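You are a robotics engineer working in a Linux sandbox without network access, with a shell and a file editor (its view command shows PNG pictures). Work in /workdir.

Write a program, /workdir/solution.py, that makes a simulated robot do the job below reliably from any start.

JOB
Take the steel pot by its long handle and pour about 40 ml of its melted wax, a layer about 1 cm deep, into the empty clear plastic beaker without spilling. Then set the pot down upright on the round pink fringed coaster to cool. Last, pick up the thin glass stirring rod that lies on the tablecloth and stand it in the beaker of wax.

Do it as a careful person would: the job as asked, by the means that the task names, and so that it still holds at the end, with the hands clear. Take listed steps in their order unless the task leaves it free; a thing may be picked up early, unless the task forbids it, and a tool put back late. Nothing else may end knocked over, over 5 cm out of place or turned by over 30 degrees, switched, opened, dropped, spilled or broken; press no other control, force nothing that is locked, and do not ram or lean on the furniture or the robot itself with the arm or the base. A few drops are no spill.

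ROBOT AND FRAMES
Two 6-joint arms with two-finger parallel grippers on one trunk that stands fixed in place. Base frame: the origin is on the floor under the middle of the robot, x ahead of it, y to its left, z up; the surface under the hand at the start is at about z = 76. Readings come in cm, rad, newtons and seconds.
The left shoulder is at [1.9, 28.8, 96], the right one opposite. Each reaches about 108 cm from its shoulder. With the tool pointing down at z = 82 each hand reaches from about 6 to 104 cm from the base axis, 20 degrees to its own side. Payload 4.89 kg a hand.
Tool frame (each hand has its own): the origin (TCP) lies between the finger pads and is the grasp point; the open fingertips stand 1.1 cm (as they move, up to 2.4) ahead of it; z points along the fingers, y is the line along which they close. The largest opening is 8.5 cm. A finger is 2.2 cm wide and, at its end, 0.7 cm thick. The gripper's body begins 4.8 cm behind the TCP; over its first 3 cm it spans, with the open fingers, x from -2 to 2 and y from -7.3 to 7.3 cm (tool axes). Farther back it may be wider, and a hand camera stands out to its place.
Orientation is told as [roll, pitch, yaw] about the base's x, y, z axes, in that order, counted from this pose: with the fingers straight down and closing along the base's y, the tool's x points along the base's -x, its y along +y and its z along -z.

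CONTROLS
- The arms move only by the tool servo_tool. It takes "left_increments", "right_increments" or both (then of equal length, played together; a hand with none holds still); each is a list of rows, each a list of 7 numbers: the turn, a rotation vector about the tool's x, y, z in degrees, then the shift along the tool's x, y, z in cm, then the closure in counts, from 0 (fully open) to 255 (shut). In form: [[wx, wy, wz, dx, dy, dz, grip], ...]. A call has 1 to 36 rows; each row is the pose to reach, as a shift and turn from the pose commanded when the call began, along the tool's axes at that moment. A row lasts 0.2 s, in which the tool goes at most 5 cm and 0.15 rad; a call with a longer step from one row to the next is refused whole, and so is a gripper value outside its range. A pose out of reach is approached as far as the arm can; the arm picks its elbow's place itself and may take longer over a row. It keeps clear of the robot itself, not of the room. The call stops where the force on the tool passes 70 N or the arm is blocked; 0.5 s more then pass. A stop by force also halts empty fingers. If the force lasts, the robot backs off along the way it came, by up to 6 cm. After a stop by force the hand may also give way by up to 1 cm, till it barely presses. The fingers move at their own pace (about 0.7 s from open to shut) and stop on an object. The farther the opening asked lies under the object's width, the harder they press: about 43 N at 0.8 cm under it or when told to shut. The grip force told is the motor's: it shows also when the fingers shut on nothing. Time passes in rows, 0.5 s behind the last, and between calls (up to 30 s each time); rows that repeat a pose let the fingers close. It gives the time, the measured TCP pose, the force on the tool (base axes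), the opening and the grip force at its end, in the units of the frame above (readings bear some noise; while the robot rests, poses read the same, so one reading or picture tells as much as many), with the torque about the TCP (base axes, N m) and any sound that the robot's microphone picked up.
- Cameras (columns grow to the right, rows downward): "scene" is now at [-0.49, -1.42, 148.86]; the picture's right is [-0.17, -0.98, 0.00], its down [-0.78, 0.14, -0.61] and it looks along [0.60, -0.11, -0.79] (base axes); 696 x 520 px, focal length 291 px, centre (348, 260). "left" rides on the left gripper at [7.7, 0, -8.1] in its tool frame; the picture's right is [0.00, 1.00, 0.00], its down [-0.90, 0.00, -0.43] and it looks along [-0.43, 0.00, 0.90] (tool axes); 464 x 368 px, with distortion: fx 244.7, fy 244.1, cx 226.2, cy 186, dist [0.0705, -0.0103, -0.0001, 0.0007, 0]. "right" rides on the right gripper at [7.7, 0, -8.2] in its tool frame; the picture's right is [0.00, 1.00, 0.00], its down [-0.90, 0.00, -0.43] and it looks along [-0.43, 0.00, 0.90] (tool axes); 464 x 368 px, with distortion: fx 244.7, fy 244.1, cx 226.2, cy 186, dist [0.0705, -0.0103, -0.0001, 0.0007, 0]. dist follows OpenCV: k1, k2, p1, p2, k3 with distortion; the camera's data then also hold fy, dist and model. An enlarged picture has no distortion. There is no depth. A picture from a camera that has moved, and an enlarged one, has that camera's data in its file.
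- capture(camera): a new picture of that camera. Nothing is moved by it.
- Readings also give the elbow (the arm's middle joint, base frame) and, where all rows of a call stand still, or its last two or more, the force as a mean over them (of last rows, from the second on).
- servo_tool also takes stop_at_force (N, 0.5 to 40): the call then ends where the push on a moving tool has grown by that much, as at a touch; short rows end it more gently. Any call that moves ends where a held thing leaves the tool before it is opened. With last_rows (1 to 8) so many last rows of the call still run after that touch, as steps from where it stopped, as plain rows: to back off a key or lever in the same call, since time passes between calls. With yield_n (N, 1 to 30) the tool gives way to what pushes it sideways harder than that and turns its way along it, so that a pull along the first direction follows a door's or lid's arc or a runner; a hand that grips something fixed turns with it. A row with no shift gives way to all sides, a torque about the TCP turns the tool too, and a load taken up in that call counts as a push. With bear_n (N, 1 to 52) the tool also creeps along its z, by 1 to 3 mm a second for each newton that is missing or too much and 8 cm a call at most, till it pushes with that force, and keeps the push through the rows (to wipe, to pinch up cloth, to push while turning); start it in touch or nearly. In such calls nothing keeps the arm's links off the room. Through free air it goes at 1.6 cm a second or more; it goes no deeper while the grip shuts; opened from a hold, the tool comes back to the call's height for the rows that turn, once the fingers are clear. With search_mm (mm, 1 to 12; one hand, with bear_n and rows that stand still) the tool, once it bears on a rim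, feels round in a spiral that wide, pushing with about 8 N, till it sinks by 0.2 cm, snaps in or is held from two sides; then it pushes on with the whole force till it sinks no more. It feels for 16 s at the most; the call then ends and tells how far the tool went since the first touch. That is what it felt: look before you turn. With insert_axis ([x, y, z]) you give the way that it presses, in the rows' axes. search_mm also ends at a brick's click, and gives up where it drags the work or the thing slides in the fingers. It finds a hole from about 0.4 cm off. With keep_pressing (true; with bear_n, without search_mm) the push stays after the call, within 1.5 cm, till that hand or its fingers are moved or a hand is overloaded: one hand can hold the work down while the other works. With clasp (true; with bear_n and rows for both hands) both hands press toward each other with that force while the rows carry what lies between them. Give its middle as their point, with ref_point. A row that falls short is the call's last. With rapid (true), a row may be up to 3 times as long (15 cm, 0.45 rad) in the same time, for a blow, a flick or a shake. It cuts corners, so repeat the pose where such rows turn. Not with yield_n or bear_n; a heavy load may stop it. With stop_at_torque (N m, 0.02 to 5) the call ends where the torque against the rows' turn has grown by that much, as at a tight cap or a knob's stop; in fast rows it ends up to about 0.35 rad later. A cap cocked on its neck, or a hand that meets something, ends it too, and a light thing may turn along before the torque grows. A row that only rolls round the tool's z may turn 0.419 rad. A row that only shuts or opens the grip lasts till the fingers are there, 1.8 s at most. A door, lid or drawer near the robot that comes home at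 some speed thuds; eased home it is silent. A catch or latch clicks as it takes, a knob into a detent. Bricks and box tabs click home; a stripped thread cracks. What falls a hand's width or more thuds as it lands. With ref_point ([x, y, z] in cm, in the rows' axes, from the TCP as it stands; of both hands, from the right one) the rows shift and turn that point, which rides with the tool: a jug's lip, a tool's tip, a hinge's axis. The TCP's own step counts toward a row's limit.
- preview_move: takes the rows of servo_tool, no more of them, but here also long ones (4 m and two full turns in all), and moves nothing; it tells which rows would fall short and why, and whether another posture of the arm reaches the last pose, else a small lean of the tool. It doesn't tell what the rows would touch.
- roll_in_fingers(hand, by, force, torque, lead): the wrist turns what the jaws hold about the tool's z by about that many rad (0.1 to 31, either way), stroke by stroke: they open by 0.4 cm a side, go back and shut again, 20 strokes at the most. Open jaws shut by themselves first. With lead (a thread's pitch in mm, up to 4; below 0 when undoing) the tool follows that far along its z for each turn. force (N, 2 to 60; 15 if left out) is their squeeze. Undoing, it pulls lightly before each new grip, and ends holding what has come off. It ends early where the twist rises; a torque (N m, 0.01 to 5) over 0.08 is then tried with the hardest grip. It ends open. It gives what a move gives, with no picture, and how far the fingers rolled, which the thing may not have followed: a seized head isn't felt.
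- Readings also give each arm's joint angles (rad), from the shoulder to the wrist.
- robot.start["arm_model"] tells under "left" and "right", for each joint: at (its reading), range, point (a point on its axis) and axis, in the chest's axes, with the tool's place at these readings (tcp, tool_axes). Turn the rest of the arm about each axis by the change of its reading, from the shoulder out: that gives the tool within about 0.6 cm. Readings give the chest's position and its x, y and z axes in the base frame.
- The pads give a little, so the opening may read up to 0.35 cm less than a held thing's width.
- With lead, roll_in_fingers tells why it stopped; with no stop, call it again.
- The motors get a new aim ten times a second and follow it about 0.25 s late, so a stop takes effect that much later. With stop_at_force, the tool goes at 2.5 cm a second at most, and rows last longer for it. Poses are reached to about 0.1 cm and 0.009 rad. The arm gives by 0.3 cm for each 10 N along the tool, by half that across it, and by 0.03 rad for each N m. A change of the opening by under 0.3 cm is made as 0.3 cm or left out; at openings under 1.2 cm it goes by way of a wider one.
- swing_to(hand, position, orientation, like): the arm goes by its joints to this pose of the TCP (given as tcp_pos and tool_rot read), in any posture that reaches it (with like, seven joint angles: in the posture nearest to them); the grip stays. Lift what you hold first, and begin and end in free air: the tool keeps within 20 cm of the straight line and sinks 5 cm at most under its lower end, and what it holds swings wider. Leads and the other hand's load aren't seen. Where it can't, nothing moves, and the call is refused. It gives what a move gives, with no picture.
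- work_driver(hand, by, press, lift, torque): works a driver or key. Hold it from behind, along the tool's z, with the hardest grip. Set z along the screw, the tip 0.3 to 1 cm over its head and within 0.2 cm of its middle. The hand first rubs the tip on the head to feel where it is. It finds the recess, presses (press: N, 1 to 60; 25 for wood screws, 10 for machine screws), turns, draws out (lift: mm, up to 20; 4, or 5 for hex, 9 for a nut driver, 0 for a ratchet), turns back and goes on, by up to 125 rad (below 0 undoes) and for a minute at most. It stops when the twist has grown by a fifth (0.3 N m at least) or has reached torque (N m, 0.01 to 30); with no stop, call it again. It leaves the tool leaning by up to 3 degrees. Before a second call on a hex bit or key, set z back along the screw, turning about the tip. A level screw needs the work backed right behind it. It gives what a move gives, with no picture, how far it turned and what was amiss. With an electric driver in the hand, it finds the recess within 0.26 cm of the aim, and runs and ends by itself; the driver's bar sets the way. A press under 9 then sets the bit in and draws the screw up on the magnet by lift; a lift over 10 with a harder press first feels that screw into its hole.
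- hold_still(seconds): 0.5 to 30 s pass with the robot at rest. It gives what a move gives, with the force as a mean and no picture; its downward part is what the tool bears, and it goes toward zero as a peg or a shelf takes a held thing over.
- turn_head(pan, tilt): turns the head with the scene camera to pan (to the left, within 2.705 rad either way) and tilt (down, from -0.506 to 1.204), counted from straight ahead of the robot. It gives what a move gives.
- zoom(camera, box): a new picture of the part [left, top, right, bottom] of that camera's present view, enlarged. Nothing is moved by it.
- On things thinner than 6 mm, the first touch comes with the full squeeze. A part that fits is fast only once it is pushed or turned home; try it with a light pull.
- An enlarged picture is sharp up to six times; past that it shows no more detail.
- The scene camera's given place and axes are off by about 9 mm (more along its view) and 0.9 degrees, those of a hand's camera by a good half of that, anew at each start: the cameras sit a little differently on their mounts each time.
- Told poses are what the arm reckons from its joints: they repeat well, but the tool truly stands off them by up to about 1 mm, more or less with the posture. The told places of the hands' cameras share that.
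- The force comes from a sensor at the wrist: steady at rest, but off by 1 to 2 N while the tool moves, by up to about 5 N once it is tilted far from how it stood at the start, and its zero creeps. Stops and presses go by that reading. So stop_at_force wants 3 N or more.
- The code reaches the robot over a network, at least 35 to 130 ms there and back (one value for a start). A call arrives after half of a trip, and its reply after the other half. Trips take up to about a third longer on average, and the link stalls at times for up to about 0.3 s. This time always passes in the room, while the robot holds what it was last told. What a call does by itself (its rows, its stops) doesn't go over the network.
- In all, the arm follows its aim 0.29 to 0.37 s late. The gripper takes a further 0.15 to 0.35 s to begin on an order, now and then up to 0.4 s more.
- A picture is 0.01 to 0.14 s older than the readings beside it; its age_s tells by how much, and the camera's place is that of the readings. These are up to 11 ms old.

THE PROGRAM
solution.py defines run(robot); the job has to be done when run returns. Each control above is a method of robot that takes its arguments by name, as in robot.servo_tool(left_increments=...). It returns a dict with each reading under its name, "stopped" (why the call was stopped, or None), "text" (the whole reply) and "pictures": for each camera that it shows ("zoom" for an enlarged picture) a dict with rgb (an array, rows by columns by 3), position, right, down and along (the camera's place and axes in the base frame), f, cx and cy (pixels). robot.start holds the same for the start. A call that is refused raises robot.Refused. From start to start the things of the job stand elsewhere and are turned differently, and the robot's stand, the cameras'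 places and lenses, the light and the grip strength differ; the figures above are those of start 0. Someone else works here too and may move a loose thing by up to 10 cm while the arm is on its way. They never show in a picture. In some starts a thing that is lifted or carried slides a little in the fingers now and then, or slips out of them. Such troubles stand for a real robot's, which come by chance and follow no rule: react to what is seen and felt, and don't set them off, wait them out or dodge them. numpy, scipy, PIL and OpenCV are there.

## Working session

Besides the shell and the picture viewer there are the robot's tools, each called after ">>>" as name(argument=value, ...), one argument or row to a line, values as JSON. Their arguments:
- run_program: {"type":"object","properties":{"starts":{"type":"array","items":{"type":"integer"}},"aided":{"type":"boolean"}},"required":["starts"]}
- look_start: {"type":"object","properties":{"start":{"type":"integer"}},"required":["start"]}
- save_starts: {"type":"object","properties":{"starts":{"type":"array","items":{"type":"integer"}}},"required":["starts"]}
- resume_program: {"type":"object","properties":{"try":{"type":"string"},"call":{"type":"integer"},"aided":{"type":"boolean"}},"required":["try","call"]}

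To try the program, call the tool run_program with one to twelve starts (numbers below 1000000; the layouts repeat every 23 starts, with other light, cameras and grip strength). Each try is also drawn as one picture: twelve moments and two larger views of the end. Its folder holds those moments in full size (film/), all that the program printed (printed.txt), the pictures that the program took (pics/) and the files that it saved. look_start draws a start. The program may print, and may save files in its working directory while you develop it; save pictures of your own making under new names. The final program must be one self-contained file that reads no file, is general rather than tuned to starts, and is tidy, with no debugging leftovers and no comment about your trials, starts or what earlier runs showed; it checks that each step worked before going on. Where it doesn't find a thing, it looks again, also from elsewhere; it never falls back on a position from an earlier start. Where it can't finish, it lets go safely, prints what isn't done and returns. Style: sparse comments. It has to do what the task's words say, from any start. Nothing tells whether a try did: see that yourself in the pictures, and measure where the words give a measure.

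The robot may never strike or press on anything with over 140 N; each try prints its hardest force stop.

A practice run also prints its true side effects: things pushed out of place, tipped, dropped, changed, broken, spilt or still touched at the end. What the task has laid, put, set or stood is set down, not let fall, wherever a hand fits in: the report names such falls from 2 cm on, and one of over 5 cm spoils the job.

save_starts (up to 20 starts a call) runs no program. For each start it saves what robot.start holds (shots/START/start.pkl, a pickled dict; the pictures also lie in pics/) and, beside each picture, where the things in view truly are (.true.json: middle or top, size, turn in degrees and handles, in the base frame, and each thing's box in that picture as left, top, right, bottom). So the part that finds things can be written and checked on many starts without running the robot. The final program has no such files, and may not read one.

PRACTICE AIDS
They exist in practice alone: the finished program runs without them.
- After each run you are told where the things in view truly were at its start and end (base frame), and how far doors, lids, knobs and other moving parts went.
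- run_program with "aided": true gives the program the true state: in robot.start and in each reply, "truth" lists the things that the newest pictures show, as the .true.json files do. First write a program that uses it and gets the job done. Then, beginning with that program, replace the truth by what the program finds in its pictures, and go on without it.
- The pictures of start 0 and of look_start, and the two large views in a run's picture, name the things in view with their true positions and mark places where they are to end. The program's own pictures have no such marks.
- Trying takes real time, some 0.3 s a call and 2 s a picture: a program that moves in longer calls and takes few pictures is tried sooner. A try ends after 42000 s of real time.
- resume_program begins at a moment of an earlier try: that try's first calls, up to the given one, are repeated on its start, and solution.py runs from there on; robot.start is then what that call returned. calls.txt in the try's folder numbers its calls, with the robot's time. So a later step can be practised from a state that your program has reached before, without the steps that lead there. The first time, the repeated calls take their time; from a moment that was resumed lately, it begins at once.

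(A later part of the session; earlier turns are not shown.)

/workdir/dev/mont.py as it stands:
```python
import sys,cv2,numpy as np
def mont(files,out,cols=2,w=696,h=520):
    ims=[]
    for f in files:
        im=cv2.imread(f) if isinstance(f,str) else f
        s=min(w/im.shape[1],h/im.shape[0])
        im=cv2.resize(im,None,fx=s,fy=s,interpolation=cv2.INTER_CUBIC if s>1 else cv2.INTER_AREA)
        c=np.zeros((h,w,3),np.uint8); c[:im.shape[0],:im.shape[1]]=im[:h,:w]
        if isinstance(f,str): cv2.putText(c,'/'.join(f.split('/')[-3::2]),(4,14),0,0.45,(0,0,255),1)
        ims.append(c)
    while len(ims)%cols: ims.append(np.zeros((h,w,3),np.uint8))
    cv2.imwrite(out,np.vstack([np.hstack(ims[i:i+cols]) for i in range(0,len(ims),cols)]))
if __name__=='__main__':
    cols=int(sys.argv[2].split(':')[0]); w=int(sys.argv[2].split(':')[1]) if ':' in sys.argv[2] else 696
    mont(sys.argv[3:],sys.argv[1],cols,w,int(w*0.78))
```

>>> run_program(
  starts=[11,4,6,7,8,9,10,12],
  aided=true,
)

```text
start 11: the program ran to its end; ended at 169 s after 141 calls; force stops 0; side effects: none; picture: runs/017_start11/film.png
truly, at the start (base frame, cm): melting pot middle [78.2, 17.4, 86.4], turned -109.0 degrees; plastic beaker middle [76.8, -0.5, 81.6], turned -132.0 degrees; fringed coaster middle [37.7, 1.8, 76.2], turned -6.0 degrees; glass stirring rod middle [43.0, -18.0, 76.2], turned -90.0 degrees; wax beaker top [76.8, -0.5, 77.5], turned -132.0 degrees; paper tissue middle [67.4, -15.2, 76.5], its own corners [[68.8, -10.4, 76.2], [68.4, -10.4, 76.2], [68.4, -10.4, 76.3], [68.8, -10.5, 76.4]], 28% lying open; paper tissue middle [68.1, -16.4, 76.7], its own corners [[68.5, -11.4, 76.6], [68.1, -11.4, 76.6], [68.1, -11.4, 76.7], [68.5, -11.5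, 76.7]], 29% lying open; power strip switch middle [61.9, 31.2, 79.0], turned to 12.0 degrees (shut -12.0, open 12.0); paper tissue middle [67.3, -13.7, 76.2], its own corners [[69.5, -9.2, 76.0], [69.1, -9.1, 76.1], [69.0, -9.1, 76.1], [69.4, -9.3, 76.2]], 29% lying open; empty tealight tin middle [77.5, 35.6, 86.8], turned -93.0 degrees; empty tealight tin middle [74.9, 42.8, 87.0], turned -107.0 degrees; empty tealight tin middle [76.3, 35.2, 84.7], turned -74.0 degrees; empty tealight tin middle [75.0, 39.6, 85.5], turned -90.0 degrees; empty tealight tin middle [80.1, 34.5, 87.2], turned -80.0 degrees; empty tealight tin middle [75.3, 37.2, 84.0], turned -91.0 degrees; hot plate plug middle [70.0, 31.3, 79.0], turned -90.0 degrees
truly, at the end (base frame, cm): melting pot middle [33.2, 2.6, 79.6], turned -102.0 degrees; plastic beaker middle [76.8, -0.5, 81.6], turned -132.0 degrees; fringed coaster middle [37.7, 1.8, 76.2], turned -6.0 degrees; glass stirring rod middle [43.0, -18.0, 76.2], turned -90.0 degrees; wax beaker top [76.8, -0.5, 77.5], turned -132.0 degrees; empty tealight tin middle [74.9, 42.8, 87.0], turned -107.0 degrees; power strip switch middle [61.9, 31.2, 79.0], turned to 12.0 degrees (shut -12.0, open 12.0); empty tealight tin middle [77.5, 35.6, 86.8], turned -93.0 degrees; empty tealight tin middle [78.6, 40.2, 86.0], turned 172.0 degrees; hot plate plug middle [70.0, 31.3, 79.0], turned -90.0 degrees; empty tealight tin middle [80.1, 34.5, 87.2], turned -80.0 degrees; power strip middle [66.3, 31.3, 77.4], turned -90.0 degrees; empty tealight tin middle [82.1, 41.7, 87.3], turned -89.0 degrees; empty tealight tin middle [80.9, 43.1, 85.9], turned -103.0 degrees; empty tealight tin middle [82.9, 36.5, 87.8], turned -76.0 degrees
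truly, parts that move: power strip switch turns from -12 (shut) to 12 (open) degrees: 12 at the start, 12 to 12 on the way, 12 at the end; heat dial turns from 0 (shut) to 180 (open) degrees: 0 at the start, 0 to 0 on the way, 0 at the end
[33]  find rod 0.743 err [-11.9, 40.0, 0.1] 89.9 BAD 
Not done: set the pot on the coaster, stand the rod in the beaker, see that the pot is still on the coaster. Stopped because the hand could not leave the pot's handle.
The hands are not put away: the hand could not leave the pot's handle.
depth 1.36 tilt 49.1

start 4: the program ran to its end; ended at 255 s after 194 calls; force stops 0; side effects: none; picture: runs/017_start4/film.png
truly, at the start (base frame, cm): melting pot middle [78.2, 12.4, 86.4], turned -109.0 degrees; plastic beaker middle [76.8, -5.5, 81.6], turned -132.0 degrees; fringed coaster middle [53.4, -2.4, 76.2], turned -114.0 degrees; glass stirring rod middle [43.0, -23.0, 76.2], turned -90.0 degrees; wax beaker top [76.8, -5.5, 77.5], turned -132.0 degrees; paper tissue middle [68.1, -21.4, 76.7], its own corners [[68.5, -16.4, 76.6], [68.1, -16.4, 76.6], [68.1, -16.4, 76.7], [68.5, -16.5, 76.7]], 29% lying open; paper tissue middle [67.4, -20.2, 76.5], its own corners [[68.8, -15.4, 76.2], [68.4, -15.4, 76.2], [68.4, -15.4, 76.3], [68.8, -15.5, 76.4]], 28% lying open; paper tissue middle [67.3, -18.7, 76.2], its own corners [[69.5, -14.2, 76.0], [69.1, -14.1, 76.1], [69.0, -14.1, 76.1], [69.4, -14.3, 76.2]], 29% lying open; wicked tealight tin middle [76.7, -28.1, 77.0], turned 4.0 degrees; wicked tealight tin middle [80.6, -28.1, 77.0], turned 17.0 degrees; glass votive candle middle [83.9, -43.0, 78.6], turned -84.0 degrees; wicked tealight tin middle [79.8, -24.3, 77.1], turned -157.0 degrees
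truly, at the end (base frame, cm): melting pot middle [48.8, -1.4, 79.6], turned -101.0 degrees; plastic beaker middle [76.8, -5.5, 81.6], turned -132.0 degrees; fringed coaster middle [53.4, -2.4, 76.2], turned -114.0 degrees; glass stirring rod middle [43.0, -23.0, 76.2], turned -90.0 degrees; wax beaker top [76.8, -5.5, 77.5], turned -132.0 degrees; empty tealight tin middle [74.9, 37.8, 87.0], turned -107.0 degrees; empty tealight tin middle [75.0, 34.6, 85.5], turned -90.0 degrees; power strip switch middle [61.9, 26.2, 79.0], turned to 12.0 degrees (shut -12.0, open 12.0); empty tealight tin middle [77.5, 30.6, 86.8], turned -93.0 degrees; empty tealight tin middle [78.6, 35.2, 86.0], turned 172.0 degrees; empty tealight tin middle [80.1, 29.5, 87.2], turned -80.0 degrees; empty tealight tin middle [80.9, 38.1, 85.9], turned -103.0 degrees; empty tealight tin middle [82.1, 36.7, 87.3], turned -89.0 degrees; hot plate plug middle [70.0, 26.3, 79.0], turned -90.0 degrees; power strip middle [66.3, 26.3, 77.4], turned -90.0 degrees
truly, parts that move: power strip switch turns from -12 (shut) to 12 (open) degrees: 12 at the start, 12 to 12 on the way, 12 at the end; heat dial turns from 0 (shut) to 180 (open) degrees: 0 at the start, 0 to 0 on the way, 0 at the end
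[33]  find rod 0.830 err [-11.4, 42.8, 0.0] 89.9 BAD 
[182]  find rod 0.837 err [-17.6, 33.4, 0.0] 0.2 BAD 
[185]  find rod 0.657 err [-9.3, 52.7, 0.0] -0.4 BAD 
[190]  find rod 0.791 err [-11.3, 43.9, 0.0] -88.3 BAD 
[194]  find rod 0.906 err [-2.8, 32.9, 0.0] 0.0 BAD 
[201]  find rod 0.886 err [-11.3, 42.9, 0.0] 89.9 BAD 
[206]  find rod 0.870 err [-10.2, 33.1, 0.0] -0.4 BAD 
[212]  find rod 0.904 err [-11.5, 43.3, 0.0] -89.9 BAD 
[217]  find rod 0.876 err [-7.8, 33.0, 0.0] -1.3 BAD 
[224]  find rod 0.882 err [4.6, 32.9, 0.0] -0.2 BAD 
[231]  find rod 0.562 err [-11.2, 32.6, 0.0] -88.3 BAD 
[241]  find rod 0.926 err [-11.2, 42.9, 0.0] 89.9 BAD 
[245]  find rod 0.858 err [-6.9, 32.9, 0.0] -0.0 BAD 
Not done: stand the rod in the beaker, see that the pot is still on the coaster. Stopped because the rod could not be gripped.
depth 1.3 tilt 47.5

start 6: the program ran to its end; ended at 128 s after 58 calls; force stops 0; side effects: none; picture: runs/017_start6/film.png
truly, at the start (base frame, cm): melting pot middle [88.2, 12.4, 86.4], turned -109.0 degrees; plastic beaker middle [86.8, -5.5, 81.6], turned -132.0 degrees; fringed coaster middle [60.7, 4.4, 76.2], turned -7.0 degrees; glass stirring rod middle [53.0, -23.0, 76.2], turned -90.0 degrees; wax beaker top [86.8, -5.5, 77.5], turned -132.0 degrees; power strip switch middle [71.9, 26.2, 79.0], turned to 12.0 degrees (shut -12.0, open 12.0); paper tissue middle [77.4, -20.2, 76.5], its own corners [[78.8, -15.4, 76.2], [78.4, -15.4, 76.2], [78.4, -15.4, 76.3], [78.8, -15.5, 76.4]], 28% lying open; paper tissue middle [78.1, -21.4, 76.7], its own corners [[78.5, -16.4, 76.6], [78.1, -16.4, 76.6], [78.1, -16.4, 76.7], [78.5, -16.5, 76.7]], 29% lying open; paper tissue middle [77.3, -18.7, 76.2],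 its own corners [[79.5, -14.2, 76.0], [79.1, -14.1, 76.1], [79.0, -14.1, 76.1], [79.4, -14.3, 76.2]], 29% lying open
truly, at the end (base frame, cm): melting pot middle [88.2, 12.4, 86.4], turned -109.0 degrees; plastic beaker middle [86.8, -5.5, 81.6], turned -132.0 degrees; fringed coaster middle [60.7, 4.4, 76.2], turned -7.0 degrees; glass stirring rod middle [53.0, -23.0, 76.2], turned -90.0 degrees; wax beaker top [86.8, -5.5, 77.5], turned -132.0 degrees
truly, parts that move: power strip switch turns from -12 (shut) to 12 (open) degrees: 12 at the start, 12 to 12 on the way, 12 at the end; heat dial turns from 0 (shut) to 180 (open) degrees: 0 at the start, 0 to 0 on the way, 0 at the end
[34]  find beaker 0.563 err [-60.2, -4.8, 0.2] 0.0 BAD 
Not done: pour the wax, set the pot on the coaster, stand the rod in the beaker, see that the pot is still on the coaster. Stopped because the right arm did not get where it had to go (None).
depth 0.0 tilt 0

start 7: the program ran to its end; ended at 328 s after 266 calls; force stops 0; side effects: none; picture: runs/017_start7/film.png
truly, at the start (base frame, cm): melting pot middle [82.5, 15.6, 86.4], turned -91.0 degrees; plastic beaker middle [81.8, -0.5, 81.6], turned -132.0 degrees; fringed coaster middle [63.8, 6.6, 76.2], turned 61.0 degrees; glass stirring rod middle [48.0, -18.0, 76.2], turned -90.0 degrees; wax beaker top [81.8, -0.5, 77.5], turned -132.0 degrees; empty tealight tin middle [79.9, 42.8, 87.0], turned -107.0 degrees; empty tealight tin middle [82.5, 35.6, 86.8], turned -93.0 degrees; power strip switch middle [66.9, 31.2, 79.0], turned to 12.0 degrees (shut -12.0, open 12.0); empty tealight tin middle [80.0, 39.6, 85.5], turned -90.0 degrees; empty tealight tin middle [81.3,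 35.2, 84.7], turned -74.0 degrees; empty tealight tin middle [85.1, 34.5, 87.2], turned -80.0 degrees; empty tealight tin middle [80.3, 37.2, 84.0], turned -91.0 degrees; hot plate plug middle [75.0, 31.3, 79.0], turned -90.0 degrees; empty tealight tin middle [83.6, 40.2, 86.0], turned 172.0 degrees; empty tealight tin middle [81.8, 43.3, 85.7], turned -103.0 degrees; empty tealight tin middle [87.9, 36.5, 87.8], turned -76.0 degrees
truly, at the end (base frame, cm): melting pot middle [59.1, 7.7, 79.6], turned -101.0 degrees; plastic beaker middle [80.4, -2.7, 81.6], turned -127.0 degrees; fringed coaster middle [63.8, 6.6, 76.2], turned 61.0 degrees; glass stirring rod middle [89.5, 4.0, 76.9], turned 136.0 degrees; wax beaker top [80.4, -2.7, 77.5], turned -127.0 degrees; power strip switch middle [66.9, 31.2, 79.0], turned to 12.0 degrees (shut -12.0, open 12.0); empty tealight tin middle [79.9, 42.8, 87.0], turned -107.0 degrees
truly, parts that move: power strip switch turns from -12 (shut) to 12 (open) degrees: 12 at the start, 12 to 12 on the way, 12 at the end; heat dial turns from 0 (shut) to 180 (open) degrees: 0 at the start, 0 to 0 on the way, 0 at the end
[80]   MOVED plastic beaker [81.8, -0.5, 81.6] -> [80.4, -2.7, 81.6] -132.0 -127.0 0 at bring_pot_to_beaker tcp [70. -5. 95.]
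[197]   MOVED glass stirring rod [48.0, -18.0, 76.2] -> [48.1, -17.4, 76.2] -90.0 89.0 90 at take_rod tcp [ 52. -18.  98.]
Trouble: the rod slipped out of the fingers.
[231]  find rod 0.540 err [-3.8, -44.0, 0.1] 37.2 BAD 
[245]  find rod 0.372 err [-4.8, -48.8, 0.1] 35.5 BAD 
[248]  find rod 0.348 err [-2.2, -23.2, 0.1] 20.8 BAD 
[248]  find rod 0.913 err [-56.2, 17.5, 0.1] 44.1 BAD 
[263]  find rod 0.907 err [-56.5, 19.0, 0.1] 45.5 BAD 
[270]  find rod 0.926 err [-56.2, 20.4, 0.1] 44.9 BAD 
[274]  find rod 0.986 err [-64.3, 8.7, 0.1] -45.8 BAD 
[280]  find rod 0.764 err [-56.1, 23.6, 0.1] 44.7 BAD 
[285]  find rod 0.989 err [-64.5, 8.7, 0.1] -46.4 BAD 
[291]  find rod 0.757 err [-56.2, 23.7, 0.1] 44.6 BAD 
[296]  find rod 0.999 err [-64.3, 8.7, 0.1] -45.7 BAD 
[302]  find rod 0.756 err [-56.1, 23.4, 0.1] 42.9 BAD 
[306]  find rod 0.989 err [-64.4, 8.7, 0.1] -46.1 BAD 
[313]  find rod 0.760 err [-56.1, 24.1, 0.1] 43.7 BAD 
[317]  find rod 0.988 err [-62.0, 8.8, 0.1] -45.8 BAD 
Not done: stand the rod in the beaker, see that the pot is still on the coaster. Stopped because the rod could not be gripped.
depth 1.22 tilt 49.2

start 8: the program ran to its end; ended at 259 s after 214 calls; force stops 0; side effects: none; picture: runs/017_start8/film.png
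truly, at the start (base frame, cm): melting pot middle [83.2, 17.4, 86.4], turned -109.0 degrees; plastic beaker middle [81.8, -0.5, 81.6], turned -132.0 degrees; fringed coaster middle [64.8, 1.1, 76.2], turned -31.0 degrees; glass stirring rod middle [48.0, -18.0, 76.2], turned -90.0 degrees; wax beaker top [81.8, -0.5, 77.5], turned -132.0 degrees; power strip switch middle [66.9, 31.2, 79.0], turned to 12.0 degrees (shut -12.0, open 12.0); hot plate plug middle [75.0, 31.3, 79.0], turned -90.0 degrees; empty tealight tin middle [82.5, 35.6, 86.8], turned -93.0 degrees; power strip middle [71.3, 31.3, 77.4], turned -90.0 degrees; empty tealight tin middle [81.3, 35.2, 84.7], turned -74.0 degrees; hot plate cord middle [68.8, 25.7, 74.9]; empty tealight tin middle [85.1, 34.5, 87.2], turned -80.0 degrees; paper tissue middle [72.4, -15.2, 76.5], its own corners [[73.8, -10.4, 76.2], [73.4, -10.4, 76.2], [73.4, -10.4, 76.3], [73.8, -10.5, 76.4]], 28% lying open; paper tissue middle [73.1, -16.4, 76.7], its own corners [[73.5, -11.4, 76.6], [73.1, -11.4, 76.6], [73.1, -11.4, 76.7], [73.5, -11.5, 76.7]], 29% lying open; paper tissue middle [72.3, -13.7, 76.2], its own corners [[74.5, -9.2, 76.0], [74.1, -9.1, 76.1], [74.0, -9.1, 76.1], [74.4, -9.3, 76.2]], 29% lying open; empty tealight tin middle [79.9, 42.8, 87.0], turned -107.0 degrees
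truly, at the end (base frame, cm): melting pot middle [61.3, 4.2, 79.6], turned -131.0 degrees; plastic beaker middle [81.8, -0.5, 81.6], turned -132.0 degrees; fringed coaster middle [64.8, 1.1, 76.2], turned -31.0 degrees; glass stirring rod middle [83.1, 0.6, 84.2], turned 9.0 degrees; wax beaker top [81.8, -0.5, 77.5], turned -132.0 degrees; power strip switch middle [66.9, 31.2, 79.0], turned to 12.0 degrees (shut -12.0, open 12.0); empty tealight tin middle [79.9, 42.8, 87.0], turned -107.0 degrees; empty tealight tin middle [82.5, 35.6, 86.8], turned -93.0 degrees
truly, parts that move: power strip switch turns from -12 (shut) to 12 (open) degrees: 12 at the start, 12 to 12 on the way, 12 at the end; heat dial turns from 0 (shut) to 180 (open) degrees: 0 at the start, 0 to 0 on the way, 0 at the end
[147]  find coaster 0.030 err [0.1, 0.0, -0.0] 0.0 BAD 
[198]   MOVED glass stirring rod [48.0, -18.0, 76.2] -> [48.0, -18.3, 76.2] -90.0 -90.0 90 at take_rod tcp [ 52. -18.  98.]
depth 1.38 tilt 49.1

start 9: the program ran to its end; ended at 247 s after 214 calls; force stops 0; side effects: none; picture: runs/017_start9/film.png
truly, at the start (base frame, cm): melting pot middle [78.2, 12.4, 86.4], turned -109.0 degrees; plastic beaker middle [76.8, -5.5, 81.6], turned -132.0 degrees; fringed coaster middle [57.3, -1.4, 76.2], turned 87.0 degrees; glass stirring rod middle [43.0, -23.0, 76.2], turned -90.0 degrees; wax beaker top [76.8, -5.5, 77.5], turned -132.0 degrees; power strip switch middle [61.9, 26.2, 79.0], turned to 12.0 degrees (shut -12.0, open 12.0); empty tealight tin middle [77.5, 30.6, 86.8], turned -93.0 degrees; hot plate plug middle [70.0, 26.3, 79.0], turned -90.0 degrees; empty tealight tin middle [76.3, 30.2, 84.7], turned -74.0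 degrees; empty tealight tin middle [80.1, 29.5, 87.2], turned -80.0 degrees; power strip middle [66.3, 26.3, 77.4], turned -90.0 degrees; empty tealight tin middle [75.0, 34.6, 85.5], turned -90.0 degrees; empty tealight tin middle [74.9, 37.8, 87.0], turned -107.0 degrees; hot plate cord middle [63.8, 20.7, 74.9]; empty tealight tin middle [82.9, 31.5, 87.8], turned -76.0 degrees; empty tealight tin middle [78.6, 35.2, 86.0], turned 172.0 degrees
truly, at the end (base frame, cm): melting pot middle [53.0, -0.7, 79.6], turned -101.0 degrees; plastic beaker middle [76.8, -5.5, 81.6], turned -132.0 degrees; fringed coaster middle [57.3, -1.4, 76.2], turned 87.0 degrees; glass stirring rod middle [43.0, -23.0, 76.2], turned -90.0 degrees; wax beaker top [76.8, -5.5, 77.5], turned -132.0 degrees; empty tealight tin middle [74.9, 37.8, 87.0], turned -107.0 degrees; empty tealight tin middle [75.0, 34.6, 85.5], turned -90.0 degrees; power strip switch middle [61.9, 26.2, 79.0], turned to 12.0 degrees (shut -12.0, open 12.0); empty tealight tin middle [77.5, 30.6, 86.8], turned -93.0 degrees; empty tealight tin middle [78.6, 35.2, 86.0], turned 172.0 degrees; empty tealight tin middle [80.1, 29.5, 87.2], turned -80.0 degrees; empty tealight tin middle [80.9, 38.1, 85.9], turned -103.0 degrees; empty tealight tin middle [82.1, 36.7, 87.3], turned -89.0 degrees; hot plate plug middle [70.0, 26.3, 79.0], turned -90.0 degrees; power strip middle [66.3, 26.3, 77.4], turned -90.0 degrees
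truly, parts that move: power strip switch turns from -12 (shut) to 12 (open) degrees: 12 at the start, 12 to 12 on the way, 12 at the end; heat dial turns from 0 (shut) to 180 (open) degrees: 0 at the start, 0 to 0 on the way, 0 at the end
[34]  find pot 0.609 err [0.1, 0.1, -0.3] -145.1 BAD 
[34]  find rod 0.825 err [-12.0, 43.1, -0.1] 90.0 BAD 
[193]  find rod 0.885 err [-15.4, 54.5, -0.1] 2.4 BAD 
[196]  find rod 0.698 err [-12.0, 40.2, -0.1] 89.9 BAD 
[201]  find rod 0.927 err [-10.0, 55.3, -0.1] 0.1 BAD 
[204]  find rod 0.826 err [-11.9, 40.1, -0.1] -89.6 BAD 
[210]  find rod 0.921 err [-9.8, 55.3, -0.1] -0.1 BAD 
[213]  find rod 0.771 err [-7.7, 52.9, -0.1] -1.1 BAD 
[219]  find rod 0.731 err [-7.5, 55.1, -0.1] 0.3 BAD 
[221]  find rod 0.918 err [-12.0, 41.6, -0.1] -90.0 BAD 
[226]  find rod 0.826 err [-13.9, 33.3, -0.1] -2.9 BAD 
[229]  find rod 0.921 err [-12.0, 43.3, -0.1] 89.9 BAD 
[234]  find rod 0.853 err [-17.8, 33.3, -0.1] 1.9 BAD 
[237]  find rod 0.695 err [-12.0, 49.3, -0.1] -88.7 BAD 
Not done: stand the rod in the beaker, see that the pot is still on the coaster. Stopped because the rod could not be gripped.
depth 1.22 tilt 53.8

start 10: the program ran to its end; ended at 264 s after 212 calls; force stops 0; side effects: none; picture: runs/017_start10/film.png
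truly, at the start (base frame, cm): melting pot middle [82.2, 16.2, 86.4], turned -90.0 degrees; plastic beaker middle [81.8, -0.5, 81.6], turned -132.0 degrees; fringed coaster middle [62.0, -2.2, 76.2], turned -60.0 degrees; glass stirring rod middle [48.0, -18.0, 76.2], turned -90.0 degrees; wax beaker top [81.8, -0.5, 77.5], turned -132.0 degrees; paper tissue middle [72.4, -15.2, 76.5], its own corners [[73.8, -10.4, 76.2], [73.4, -10.4, 76.2], [73.4, -10.4, 76.3], [73.8, -10.5, 76.4]], 28% lying open; paper tissue middle [73.1, -16.4, 76.7], its own corners [[73.5, -11.4, 76.6], [73.1, -11.4, 76.6], [73.1, -11.4, 76.7], [73.5, -11.5, 76.7]], 29% lying open; paper tissue middle [72.3, -13.7, 76.2], its own corners [[74.5, -9.2, 76.0], [74.1, -9.1, 76.1], [74.0, -9.1, 76.1], [74.4, -9.3, 76.2]], 29% lying open; power strip switch middle [66.9, 31.2, 79.0], turned to 12.0 degrees (shut -12.0, open 12.0)
truly, at the end (base frame, cm): melting pot middle [57.4, -1.3, 79.6], turned -101.0 degrees; plastic beaker middle [81.8, -0.5, 81.6], turned -132.0 degrees; fringed coaster middle [62.0, -2.2, 76.2], turned -60.0 degrees; glass stirring rod middle [82.1, 1.3, 84.2], turned 25.0 degrees; wax beaker top [81.8, -0.5, 77.5], turned -132.0 degrees; empty tealight tin middle [79.9, 42.8, 87.0], turned -107.0 degrees
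truly, parts that move: power strip switch turns from -12 (shut) to 12 (open) degrees: 12 at the start, 12 to 12 on the way, 12 at the end; heat dial turns from 0 (shut) to 180 (open) degrees: 0 at the start, 0 to 0 on the way, 0 at the end
[179]  find rod 0.853 err [-1.8, 0.2, 0.0] 2.1 BAD 
[209]   MOVED glass stirring rod [48.0, -18.0, 76.2] -> [48.0, -18.6, 76.2] -90.0 90.0 90 at take_rod tcp [ 52. -18.  98.]
Trouble: the rod slipped out of the fingers.
Not done: stand the rod in the beaker, see that the pot is still on the coaster. Stopped because the right arm did not get where it had to go (stopped in row 1 (right hand): the held thing left the tool; the commanded pose is now the measured one).
depth 1.28 tilt 48.4

start 12: the program ran to its end; ended at 243 s after 159 calls; force stops 0; side effects: none; picture: runs/017_start12/film.png
truly, at the start (base frame, cm): melting pot middle [88.2, 22.4, 86.4], turned -109.0 degrees; plastic beaker middle [86.8, 4.5, 81.6], turned -132.0 degrees; fringed coaster middle [57.3, -3.9, 76.2], turned 138.0 degrees; glass stirring rod middle [53.0, -13.0, 76.2], turned -90.0 degrees; wax beaker top [86.8, 4.5, 77.5], turned -132.0 degrees; power strip switch middle [71.9, 36.2, 79.0], turned to 12.0 degrees (shut -12.0, open 12.0); hot plate plug middle [80.0, 36.3, 79.0], turned -90.0 degrees; power strip middle [76.3, 36.3, 77.4], turned -90.0 degrees; empty tealight tin middle [87.5, 40.6, 86.8], turned -93.0 degrees; hot plate cord middle [73.8, 30.7, 74.9]; empty tealight tin middle [86.3, 40.2, 84.7], turned -74.0 degrees; empty tealight tin middle [90.1, 39.5, 87.2], turned -80.0 degrees; empty tealight tin middle [84.9, 47.8, 87.0], turned -107.0 degrees; empty tealight tin middle [88.6, 45.2, 86.0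], turned 172.0 degrees; empty tealight tin middle [92.9, 41.5, 87.8], turned -76.0 degrees; empty tealight tin middle [90.9, 42.0, 85.8], turned -88.0 degrees
truly, at the end (base frame, cm): melting pot middle [88.1, 22.6, 86.4], turned -109.0 degrees; plastic beaker middle [86.8, 4.5, 81.6], turned -132.0 degrees; fringed coaster middle [57.3, -3.9, 76.2], turned 138.0 degrees; glass stirring rod middle [53.0, -13.0, 76.2], turned -90.0 degrees; wax beaker top [86.8, 4.5, 77.5], turned -132.0 degrees
truly, parts that move: power strip switch turns from -12 (shut) to 12 (open) degrees: 12 at the start, 12 to 12 on the way, 12 at the end; heat dial turns from 0 (shut) to 180 (open) degrees: 0 at the start, 0 to 0 on the way, 0 at the end
[33]  find beaker 0.540 err [-39.1, 25.7, 0.1] 0.0 BAD 
[88]  find beaker 0.388 err [-41.5, 21.1, -1.1] 0.0 BAD 
[92]  find beaker 0.346 err [-28.1, 24.4, -0.2] 0.0 BAD 
[92]  find beaker 0.605 err [-28.1, 24.3, 0.1] 0.0 BAD 
[104]  find beaker 0.446 err [-27.3, 24.4, 0.3] 0.0 BAD 
[108]  find beaker 0.274 err [-28.7, 33.3, -1.1] 0.0 BAD 
[112]  find beaker 0.294 err [-31.5, 31.0, 0.0] 0.0 BAD 
[112]  find beaker 0.598 err [-33.3, 21.3, -1.1] 0.0 BAD 
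[125]  find beaker 0.363 err [-23.6, 29.3, -1.1] 0.0 BAD 
[129]  find beaker 0.321 err [-34.0, 20.9, 0.2] 0.0 BAD 
[129]  find beaker 0.594 err [-34.2, 20.8, 0.1] 0.0 BAD 
[140]  find beaker 0.369 err [-27.9, 23.9, 0.1] 0.0 BAD 
[144]  find beaker 0.343 err [-23.7, 29.1, -1.0] 0.0 BAD 
[144]  find beaker 0.540 err [-31.8, 29.8, 0.2] 0.0 BAD 
[157]  find beaker 0.457 err [-24.5, 32.1, 0.2] 0.0 BAD 
[164]  find beaker 0.352 err [-29.5, 29.8, 0.1] 0.0 BAD 
[168]  find beaker 0.377 err [-22.7, 30.9, -1.0] 0.0 BAD 
[168]  find beaker 0.457 err [-59.5, -2.8, -1.0] 0.0 BAD 
[188]  find beaker 0.360 err [-54.3, -14.3, 0.1] 0.0 BAD 
[192]  find beaker 0.366 err [-51.6, -11.2, -1.0] 0.0 BAD 
[192]  find beaker 0.646 err [-59.8, -11.8, 0.1] 0.0 BAD 
Not done: pour the wax, set the pot on the coaster, stand the rod in the beaker, see that the pot is still on the coaster. Stopped because it failed time and again.
depth 0.0 tilt 0
```

```bash
cd /workdir; python3 dev/mont.py view/a.png 3:640 runs/017_start4/pics/005_scene.png runs/017_start4/pics/007_zoom.png runs/017_start6/pics/006_zoom.png runs/017_start12/pics/005_scene.png runs/017_start12/pics/007_zoom.png runs/017_start12/pics/009_zoom.png runs/017_start9/pics/009_zoom.png runs/017_start6/pics/008_zoom.png runs/017_start6/pics/007_zoom.png
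```

```text
(no output)
```

View /workdir/view/a.png

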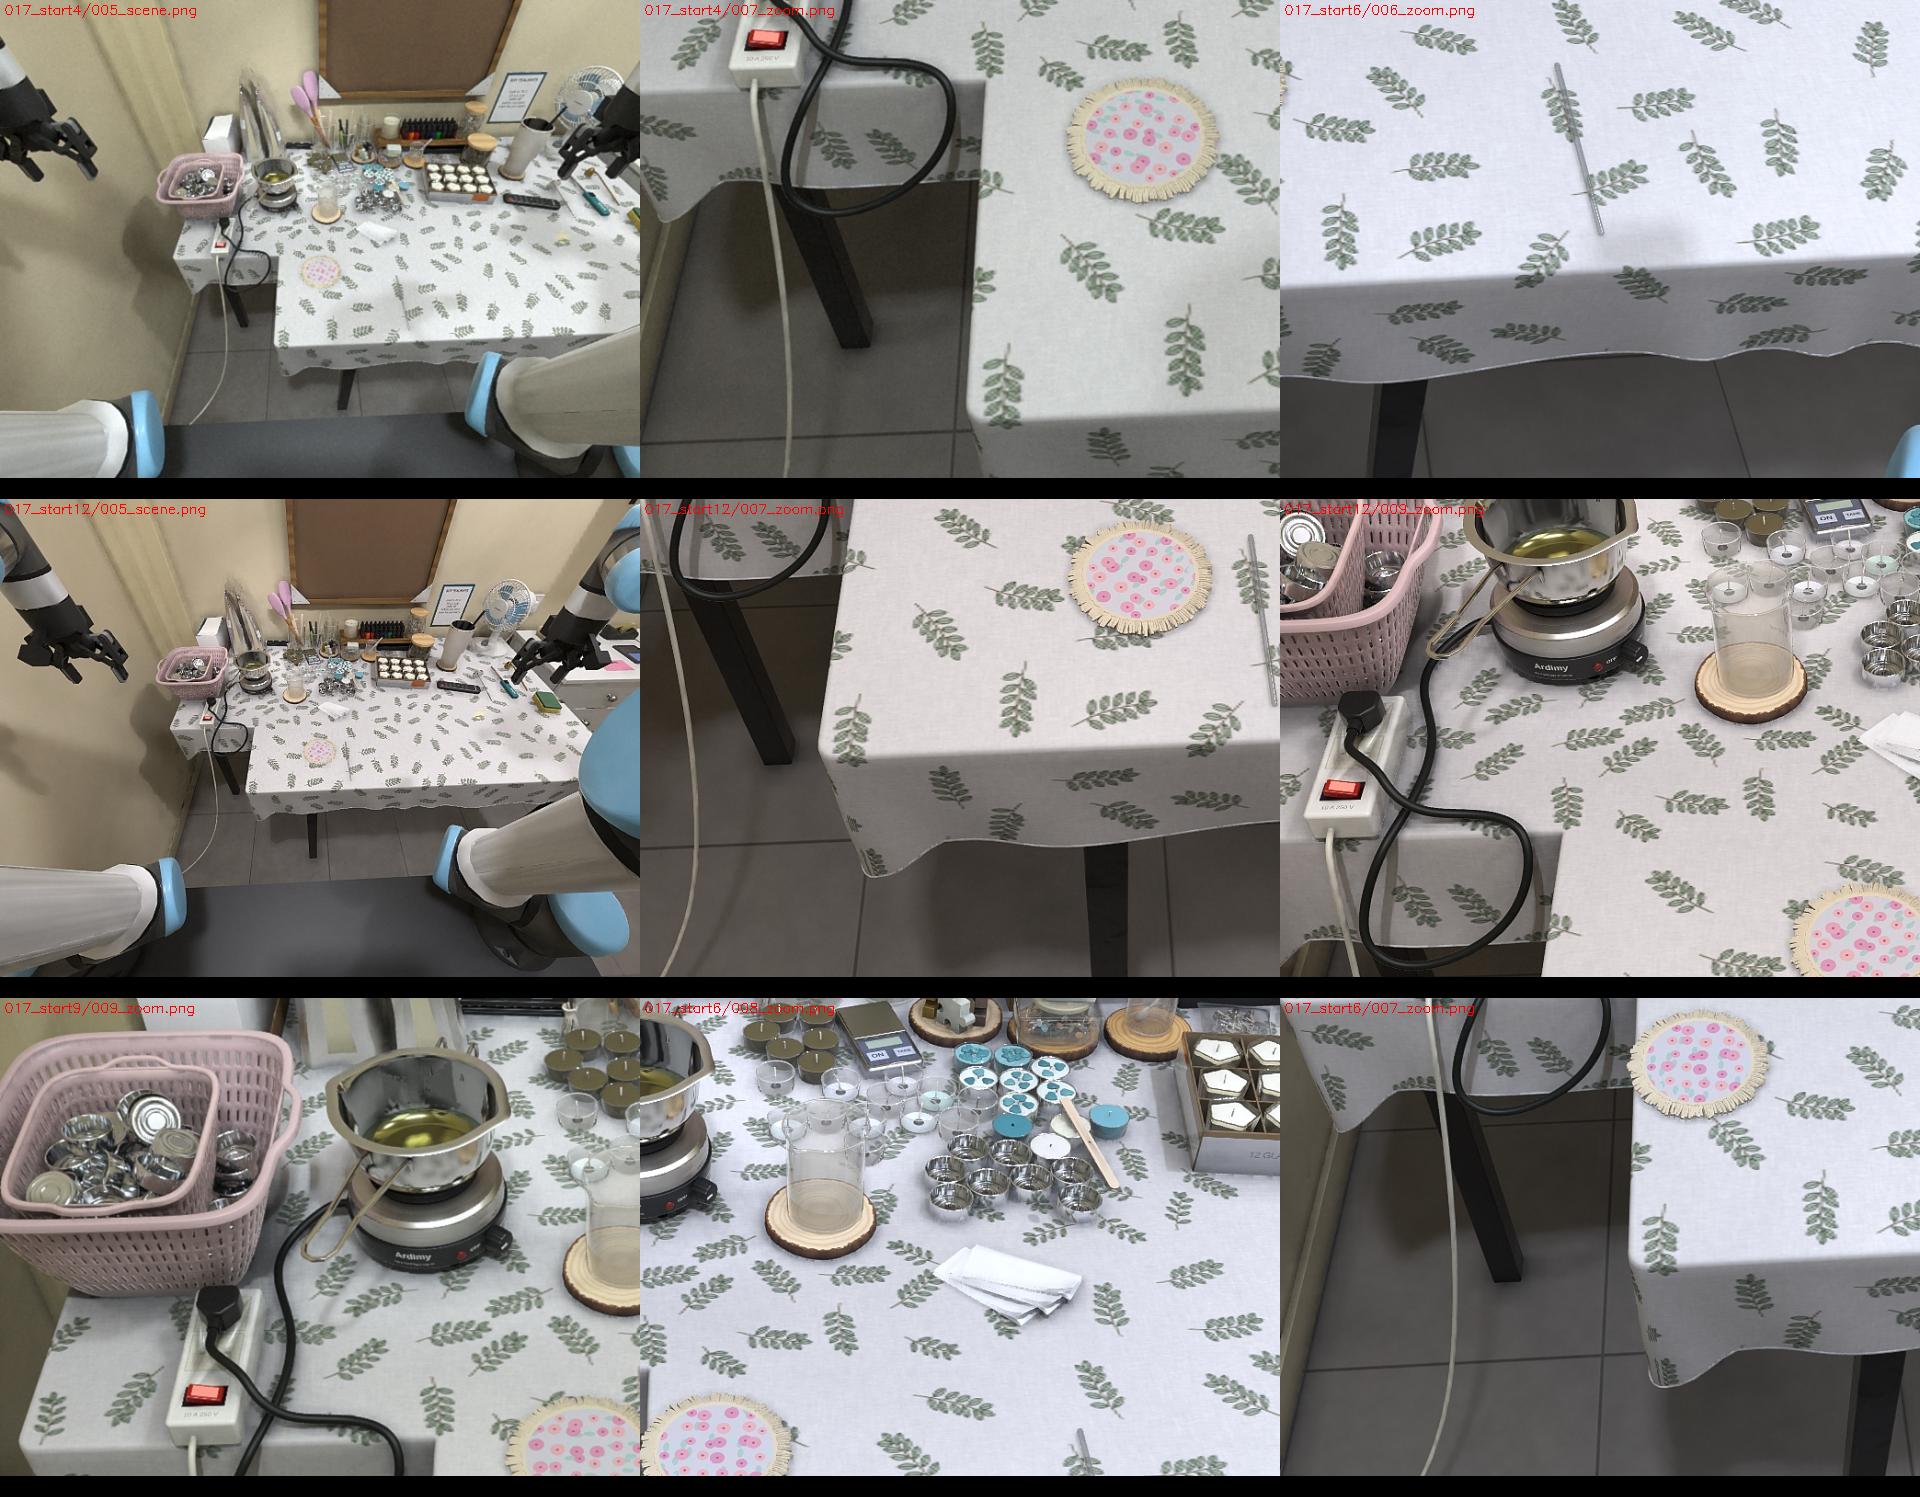

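```bash
cd /workdir; for s in 7 10 8 4 9 11; do echo == $s; grep -E "fit_held_pot" runs/017_start$s/dev.txt | sed 's/.*slide//; s/ w .*//' | awk 'NR%4==1' | tr '\n' ';' | cut -c1-700; echo; done; for s in 7 10 8; do echo == $s;  sed -n '/take_rod/,$p' runs/017_start$s/dev.txt | cut -c1-200 | head -32; done
```

```text
== 7
 [0.5, -0.7, -0.1] [0.06, 0.03, 0.1]; [0.1, -0.5, -1.8] [0.1, -0.43, 0.17]; [-0.1, -0.3, -1.2] [0.03, -0.56, 0.21]; [0.1, -0.8, 0.2] [0.17, -0.41, 0.11]; [0.1, -0.9, 0.8] [0.08, -0.53, 0.15];

== 10
 [0.6, -0.8, -0.3] [0.05, 0.01, 0.03]; [-0.1, -0.7, -0.2] [-0.07, -0.06, 0.13]; [-0.1, -0.6, -0.2] [-0.07, -0.07, 0.13]; [-0.1, 0.2, -1.9] [0.54, -0.39, 0.09]; [-0.9, -0.1, 0.7] [0.03, -0.21, 0.1];

== 8
 [-0.0, -0.3, -0.4] [0.11, -0.04, 0.05]; [0.1, -0.3, 0.0] [0.03, -0.09, 0.11]; [0.1, -0.7, -0.4] [0.01, -0.0, 0.08]; [0.4, -0.8, 0.4] [0.05, -0.02, 0.1]; [-0.3, -0.1, -1.1] [0.1, 0.25, 0.14];

== 4
 [0.2, -0.9, 0.1] [-0.03, -0.08, 0.09]; [0.1, -0.2, 0.4] [-0.1, -0.24, 0.26]; [-0.3, -0.8, 0.1] [-0.17, -0.15, 0.19]; [-0.0, -1.3, -0.7] [-0.14, -0.03, 0.08]; [-0.2, -0.8, -0.3] [-0.15, -0.03, 0.1];

== 9
 [0.4, -0.7, -0.1] [-0.08, -0.04, -0.08]; [-0.3, -0.4, 0.3] [-0.21, -0.08, 0.1]; [-0.1, -0.6, -0.2] [-0.1, 0.03, -0.0]; [0.1, -0.2, -0.6] [-0.15, 0.19, 0.12]; [0.0, -0.6, 0.6] [-0.23, -0.09, 0.1]; [0.0, -1.0, -0.1] [-0.19, 0.03, 0.02];

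== 11
 [-0.0, -0.6, -0.2] [0.17, 0.02, -0.01]; [-0.0, -0.8, -0.1] [-0.04, -0.07, 0.12]; [0.3, -0.8, 0.0] [0.03, -0.0, 0.08]; [0.3, -0.8, 0.2] [-0.08, -0.06, 0.09]; [0.2, -0.7, 0.8] [-0.13, -0.16, 0.14];

== 7
[173] take_rod
[176]  find rod 0.853 err [0.0, 0.0, 0.1] 0.0 
[179]  find rod 0.838 err [0.1, 0.0, 0.1] 0.2 
[181]  find rod 0.632 err [-0.0, 0.0, 0.1] -0.2 
[188]   ! right stopped in row 11 (right hand): the force on the tool changed by as much as miss [-0.02, 0.0, 0.65] 0.2 at [52.85, -18.0, 78.42] F [-0.2, -0.1, 0.9]
[190]   grip 255 w 0.0 gf 32.2 tcp [52.87, -17.94, 78.78] F [-0.7, 0.4, 6.6]
[192]   grip 189 w 2.2 gf 0.2 tcp [52.88, -17.94, 78.81] F [0.3, -0.2, -0.1]
[197]   MOVED glass stirring rod [48.0, -18.0, 76.2] -> [48.1, -17.4, 76.2] -90.0 89.0 90 at take_rod tcp [ 52. -18.  98.]
[197]  find rod 0.843 err [0.1, 0.1, 0.1] 0.6 
[199]  find rod 0.835 err [0.0, 0.1, 0.1] 0.5 
[201]  find rod 0.670 err [0.1, 0.0, 0.1] -0.1 
[207]   ! right stopped in row 13 (right hand): the force on the tool changed by as much as miss [0.05, 0.02, 0.63] 0.2 at [53.13, -17.46, 78.4] F [-0.5, -0.1, 0.6]
[209]   grip 255 w 0.43 gf 38.7 tcp [53.11, -17.47, 78.49] F [-0.2, 0.0, 0.1]
[213] bring_rod_to_beaker
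[218]  find beaker 0.564 err [-0.1, 0.1, 0.1] 0.0 
[226]   ! right stopped in row 7 (right hand): the held thing left the tool; the commanded  miss [-0.0, 0.02, -0.08] 0.2 at [82.43, -0.77, 101.69] F [-4.9, -0.6, 5.5]
[226] stand_back
[231] rod_in_beaker
[231]  find beaker 0.558 err [-0.1, 0.1, 0.1] 0.0 
[231]   find_standing_rod 0.06 err [-7.9, -7.0, 7.8] tilt 30.9/85 w 0.0
[231] rod_in_beaker -> False
[231]  find rod 0.540 err [-3.8, -44.0, 0.1] 37.2 BAD 
[241] take_rod
[245]  find rod 0.372 err [-4.8, -48.8, 0.1] 35.5 BAD 
[245] make_room
[248]  find rod 0.348 err [-2.2, -23.2, 0.1] 20.8 BAD 
[248]  find rod 0.913 err [-56.2, 17.5, 0.1] 44.1 BAD 
[263]  find rod 0.907 err [-56.5, 19.0, 0.1] 45.5 BAD 
[264]   grip 189 w 2.23 gf 0.1 tcp [32.97, 26.06, 92.59] F [0.2, -0.1, -0.1]
[270]  find rod 0.926 err [-56.2, 20.4, 0.1] 44.9 BAD 
[274]  find rod 0.986 err [-64.3, 8.7, 0.1] -45.8 BAD 
[276]   grip 189 w 2.23 gf 0.0 tcp [33.18, 29.33, 92.46] F [0.2, -0.4, 0.3]
== 10
[176] take_rod
[179]  find rod 0.853 err [-1.8, 0.2, 0.0] 2.1 BAD 
[181]  find rod 0.800 err [0.1, -0.0, 0.0] -0.0 
[183]   grip 189 w 2.16 gf 0.1 tcp [51.16, -17.59, 92.49] F [-0.1, 0.2, 0.3]
[187]  find rod 0.839 err [-0.0, -0.0, 0.0] 0.1 
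[190]  find rod 0.852 err [0.0, 0.0, 0.0] 0.1 
[192]  find rod 0.576 err [-0.0, -0.0, 0.0] -0.1 
[199]   ! right stopped in row 11 (right hand): the force on the tool changed by as much as miss [0.06, 0.02, 0.7] 0.2 at [52.94, -18.01, 78.44] F [0.0, -0.2, 0.7]
[202]   grip 255 w 0.0 gf 30.8 tcp [52.93, -18.06, 78.82] F [0.0, -0.7, 7.1]
[204]   grip 189 w 2.2 gf 0.0 tcp [52.93, -18.06, 78.85] F [0.2, 0.0, 0.1]
[209]   MOVED glass stirring rod [48.0, -18.0, 76.2] -> [48.0, -18.6, 76.2] -90.0 90.0 90 at take_rod tcp [ 52. -18.  98.]
[209]  find rod 0.841 err [0.1, -0.0, 0.0] -0.5 
[211]  find rod 0.863 err [0.0, -0.0, 0.0] -0.5 
[213]  find rod 0.672 err [0.0, 0.0, 0.0] -0.4 
[220]   ! right stopped in row 12 (right hand): the force on the tool changed by as much as miss [-0.0, -0.02, 0.69] 0.1 at [52.94, -18.64, 78.43] F [0.3, 0.1, 1.1]
[222]   grip 255 w 0.44 gf 34.4 tcp [52.96, -18.63, 78.54] F [0.1, 0.1, 0.1]
[226] bring_rod_to_beaker
[231]  find beaker 0.527 err [0.1, -0.1, 0.0] 0.0 
[240]   fit_held_rod 0.67 err [0.0, -0.0, 0.1] tilt 22.4/158 change [0.0, 0.3, -0.0] [0.0, -0.04, -0.12] w 0.44
[240]  find beaker 0.566 err [-0.2, -0.0, 0.0] 0.0 
[243] bring_rod_to_beaker -> True
[243] lower_rod
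[246]   fit_held_rod 0.51 err [-0.0, 0.0, 0.1] tilt 21.7/158 change [-0.0, -0.4, 0.0] [-0.0, 0.01, 0.07] w 0.44
[251] stand_back
[252]   ! right stopped in row 1 (right hand): the held thing left the tool; the commanded  miss [0.0, 0.01, -10.12] 0.1 at [82.95, 0.54, 91.92] F [-2.2, 0.1, -3.8]
[252] finish
[257] stand_back
[264] wall 2160 cpu 36 {'melting pot': ([57.4, -1.3, 79.6], -101.0, 0), 'plastic beaker': ([81.8, -0.5, 81.6], -132.0, 0), 'fringed coaster': ([62.0, -2.2, 76.2], -60.0, 0), 'glass stirring rod': ([83
== 8
[175] take_rod
[178]  find rod 0.843 err [0.0, -0.0, -0.0] -0.1 
[181]  find rod 0.844 err [0.1, -0.0, -0.0] 0.0 
[183]  find rod 0.717 err [0.0, -0.0, -0.0] -0.3 
[189]   ! right stopped in row 10 (right hand): the force on the tool changed by as much as miss [0.0, 0.03, 0.74] 0.5 at [52.92, -18.01, 78.4] F [0.0, 0.2, 0.2]
[191]   grip 255 w 0.0 gf 17.4 tcp [52.94, -18.0, 78.81] F [-0.8, 0.2, 6.4]
[193]   grip 189 w 2.21 gf 0.1 tcp [52.94, -18.0, 78.83] F [-0.4, 0.0, -0.2]
[198]   MOVED glass stirring rod [48.0, -18.0, 76.2] -> [48.0, -18.3, 76.2] -90.0 -90.0 90 at take_rod tcp [ 52. -18.  98.]
[198]  find rod 0.883 err [0.1, -0.1, -0.0] -0.7 
[200]  find rod 0.879 err [0.0, -0.0, -0.0] 0.0 
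[203]  find rod 0.721 err [0.1, -0.0, -0.0] -0.0 
[210]   ! right stopped in row 11 (right hand): the force on the tool changed by as much as miss [-0.0, 0.04, 0.74] 0.2 at [53.0, -18.29, 78.4] F [-0.1, -0.4, 0.6]
[212]   grip 255 w 0.49 gf 25.3 tcp [53.01, -18.27, 78.51] F [-0.1, -0.1, 0.1]
[216] bring_rod_to_beaker
[220]  find beaker 0.556 err [0.0, -0.1, 0.1] 0.0 
[229]   fit_held_rod 0.70 err [-0.0, 0.0, 0.1] tilt 22.1/158 change [-0.0, 0.4, -0.0] [0.0, 0.12, 0.01] w 0.43
[229]  find beaker 0.591 err [-0.0, -0.1, 0.1] 0.0 
[232] bring_rod_to_beaker -> True
[232] lower_rod
[235]   fit_held_rod 0.48 err [0.1, 0.0, 0.1] tilt 21.3/159 change [0.0, -0.5, -0.0] [-0.0, -0.11, 0.0] w 0.43
[241]   grip 164 w 3.0 gf 0.2 tcp [83.09, 0.58, 90.62] F [-0.8, -0.1, 0.8]
[243] stand_back
[249] rod_in_beaker
[249]  find beaker 0.524 err [0.1, -0.1, 0.0] 0.0 
[249]   find_standing_rod 0.51 err [-0.1, 0.0, 0.1] tilt 35.3/146 w 3.0
[249] rod_in_beaker -> True
[249] pot_on_coaster
[254]  find pot 0.840 err [0.1, -0.0, 0.0] 0.2 
[254]  find coaster 0.016 err [-9.7, -1.2, -0.0] 0.0 (under pot) 
[254] pot_on_coaster -> True
[254] finish
[259] stand_back
```

```bash
cd /workdir; awk '$2>180 && $2<196' runs/017_start8/calls.txt | tr '\n' ';'; echo; sed -n '/set_pot_on/,$p' runs/017_start11/dev.txt | cut -c1-190; grep depth runs/017_start*/dev.txt | awk '$3>0' | awk '{printf "%s %s@%s(%s) ", substr($1,15,2),$3,$5,$7}' | fold -w 220
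```

```text
152 180.6 s servo_tool;153 180.7 s zoom;154 180.9 s zoom;155 182.8 s servo_tool;156 182.9 s zoom;157 183.1 s zoom;158 184.8 s servo_tool;159 186.4 s servo_tool;160 189.0 s servo_tool;161 189.9 s servo_tool;162 191.2 s servo_tool;163 192.8 s servo_tool;164 194.4 s servo_tool;
[135] set_pot_on_coaster
[140]  find coaster 0.096 err [-0.0, -0.1, 0.1] 0.0 
[140] standing_place
[140] standing_place -> (-10, 10)
[148]   fit_held_pot 0.86 err [0.0, -0.0, 0.2] tilt 9.6/9 slide [0.0, -0.7, 0.1] [-0.0, 0.01, 0.15] w 0.43
[148]  find coaster 0.096 err [-0.1, 0.0, 0.1] 0.0 
[152]   fit_held_pot 0.88 err [-0.0, -0.0, 0.0] tilt 10.3/10 slide [0.1, -0.7, -0.2] [0.0, 0.1, 0.09] w 0.43
[152]  find coaster 0.078 err [-0.0, -0.1, 0.1] 0.0 
[152] release_pot
[160] make_room
[161]   ! right None miss [1.4, 1.64, 0.01] 0.1 at [23.66, 1.21, 83.14] F [-1.6, 2.9, -1.9]
[162]   ! right None miss [0.31, 1.73, -0.02] 0.1 at [23.65, 1.11, 83.12] F [-1.6, 2.6, -2.1]
[162] finish
[167] stand_back
[168]   ! right None miss [1.4, 1.54, 0.0] 0.0 at [23.65, 1.11, 83.12] F [-1.9, 3.0, -1.4]
[168]   ! right None miss [0.31, 1.73, 0.0] 0.0 at [23.65, 1.11, 83.12] F [-1.9, 3.1, -1.3]
[168] wall 1946 cpu 27 {'melting pot': ([33.6, 3.0, 84.8], -100.0, 10), 'plastic beaker': ([76.8, -0.5, 81.6], -132.0, 0), 'fringed coaster': ([37.7, 1.8, 76.2], -6.0, 0), 'glass stirring ro
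10 0.30@45.3(0.57) 10 0.66@45.5(0.55) 10 0.98@46.7(0.53) 10 1.04@47.8(0.54) 10 1.16@48.5(0.58) 10 1.28@36.4(0.58) 11 0.16@43.9(0.54) 11 0.60@45.7(0.51) 11 0.90@47.1(0.52) 11 0.92@47.7(0.54) 11 1.34@49.0(0.54) 11 1.36@37.
3(0.56) 4/ 0.34@43.9(0.58) 4/ 0.68@45.7(0.54) 4/ 1.08@47.1(0.54) 4/ 1.24@47.3(0.51) 4/ 1.30@35.5(0.58) 7/ 0.26@43.7(0.58) 7/ 0.42@45.6(0.60) 7/ 0.74@47.0(0.59) 7/ 1.00@48.6(0.55) 7/ 1.14@49.0(0.57) 7/ 1.22@37.3(0.60) 8/ 
0.38@43.9(0.59) 8/ 0.60@45.3(0.58) 8/ 0.86@47.0(0.61) 8/ 0.96@48.2(0.62) 8/ 1.18@49.1(0.59) 8/ 1.38@37.4(0.60) 9/ 0.20@48.0(0.53) 9/ 0.56@49.4(0.50) 9/ 0.86@51.2(0.47) 9/ 1.08@53.2(0.51) 9/ 1.04@52.6(0.53) 9/ 1.08@53.0(0
.54) 9/ 1.22@53.8(0.52) 9/ 1.22@42.0(0.53) 
```

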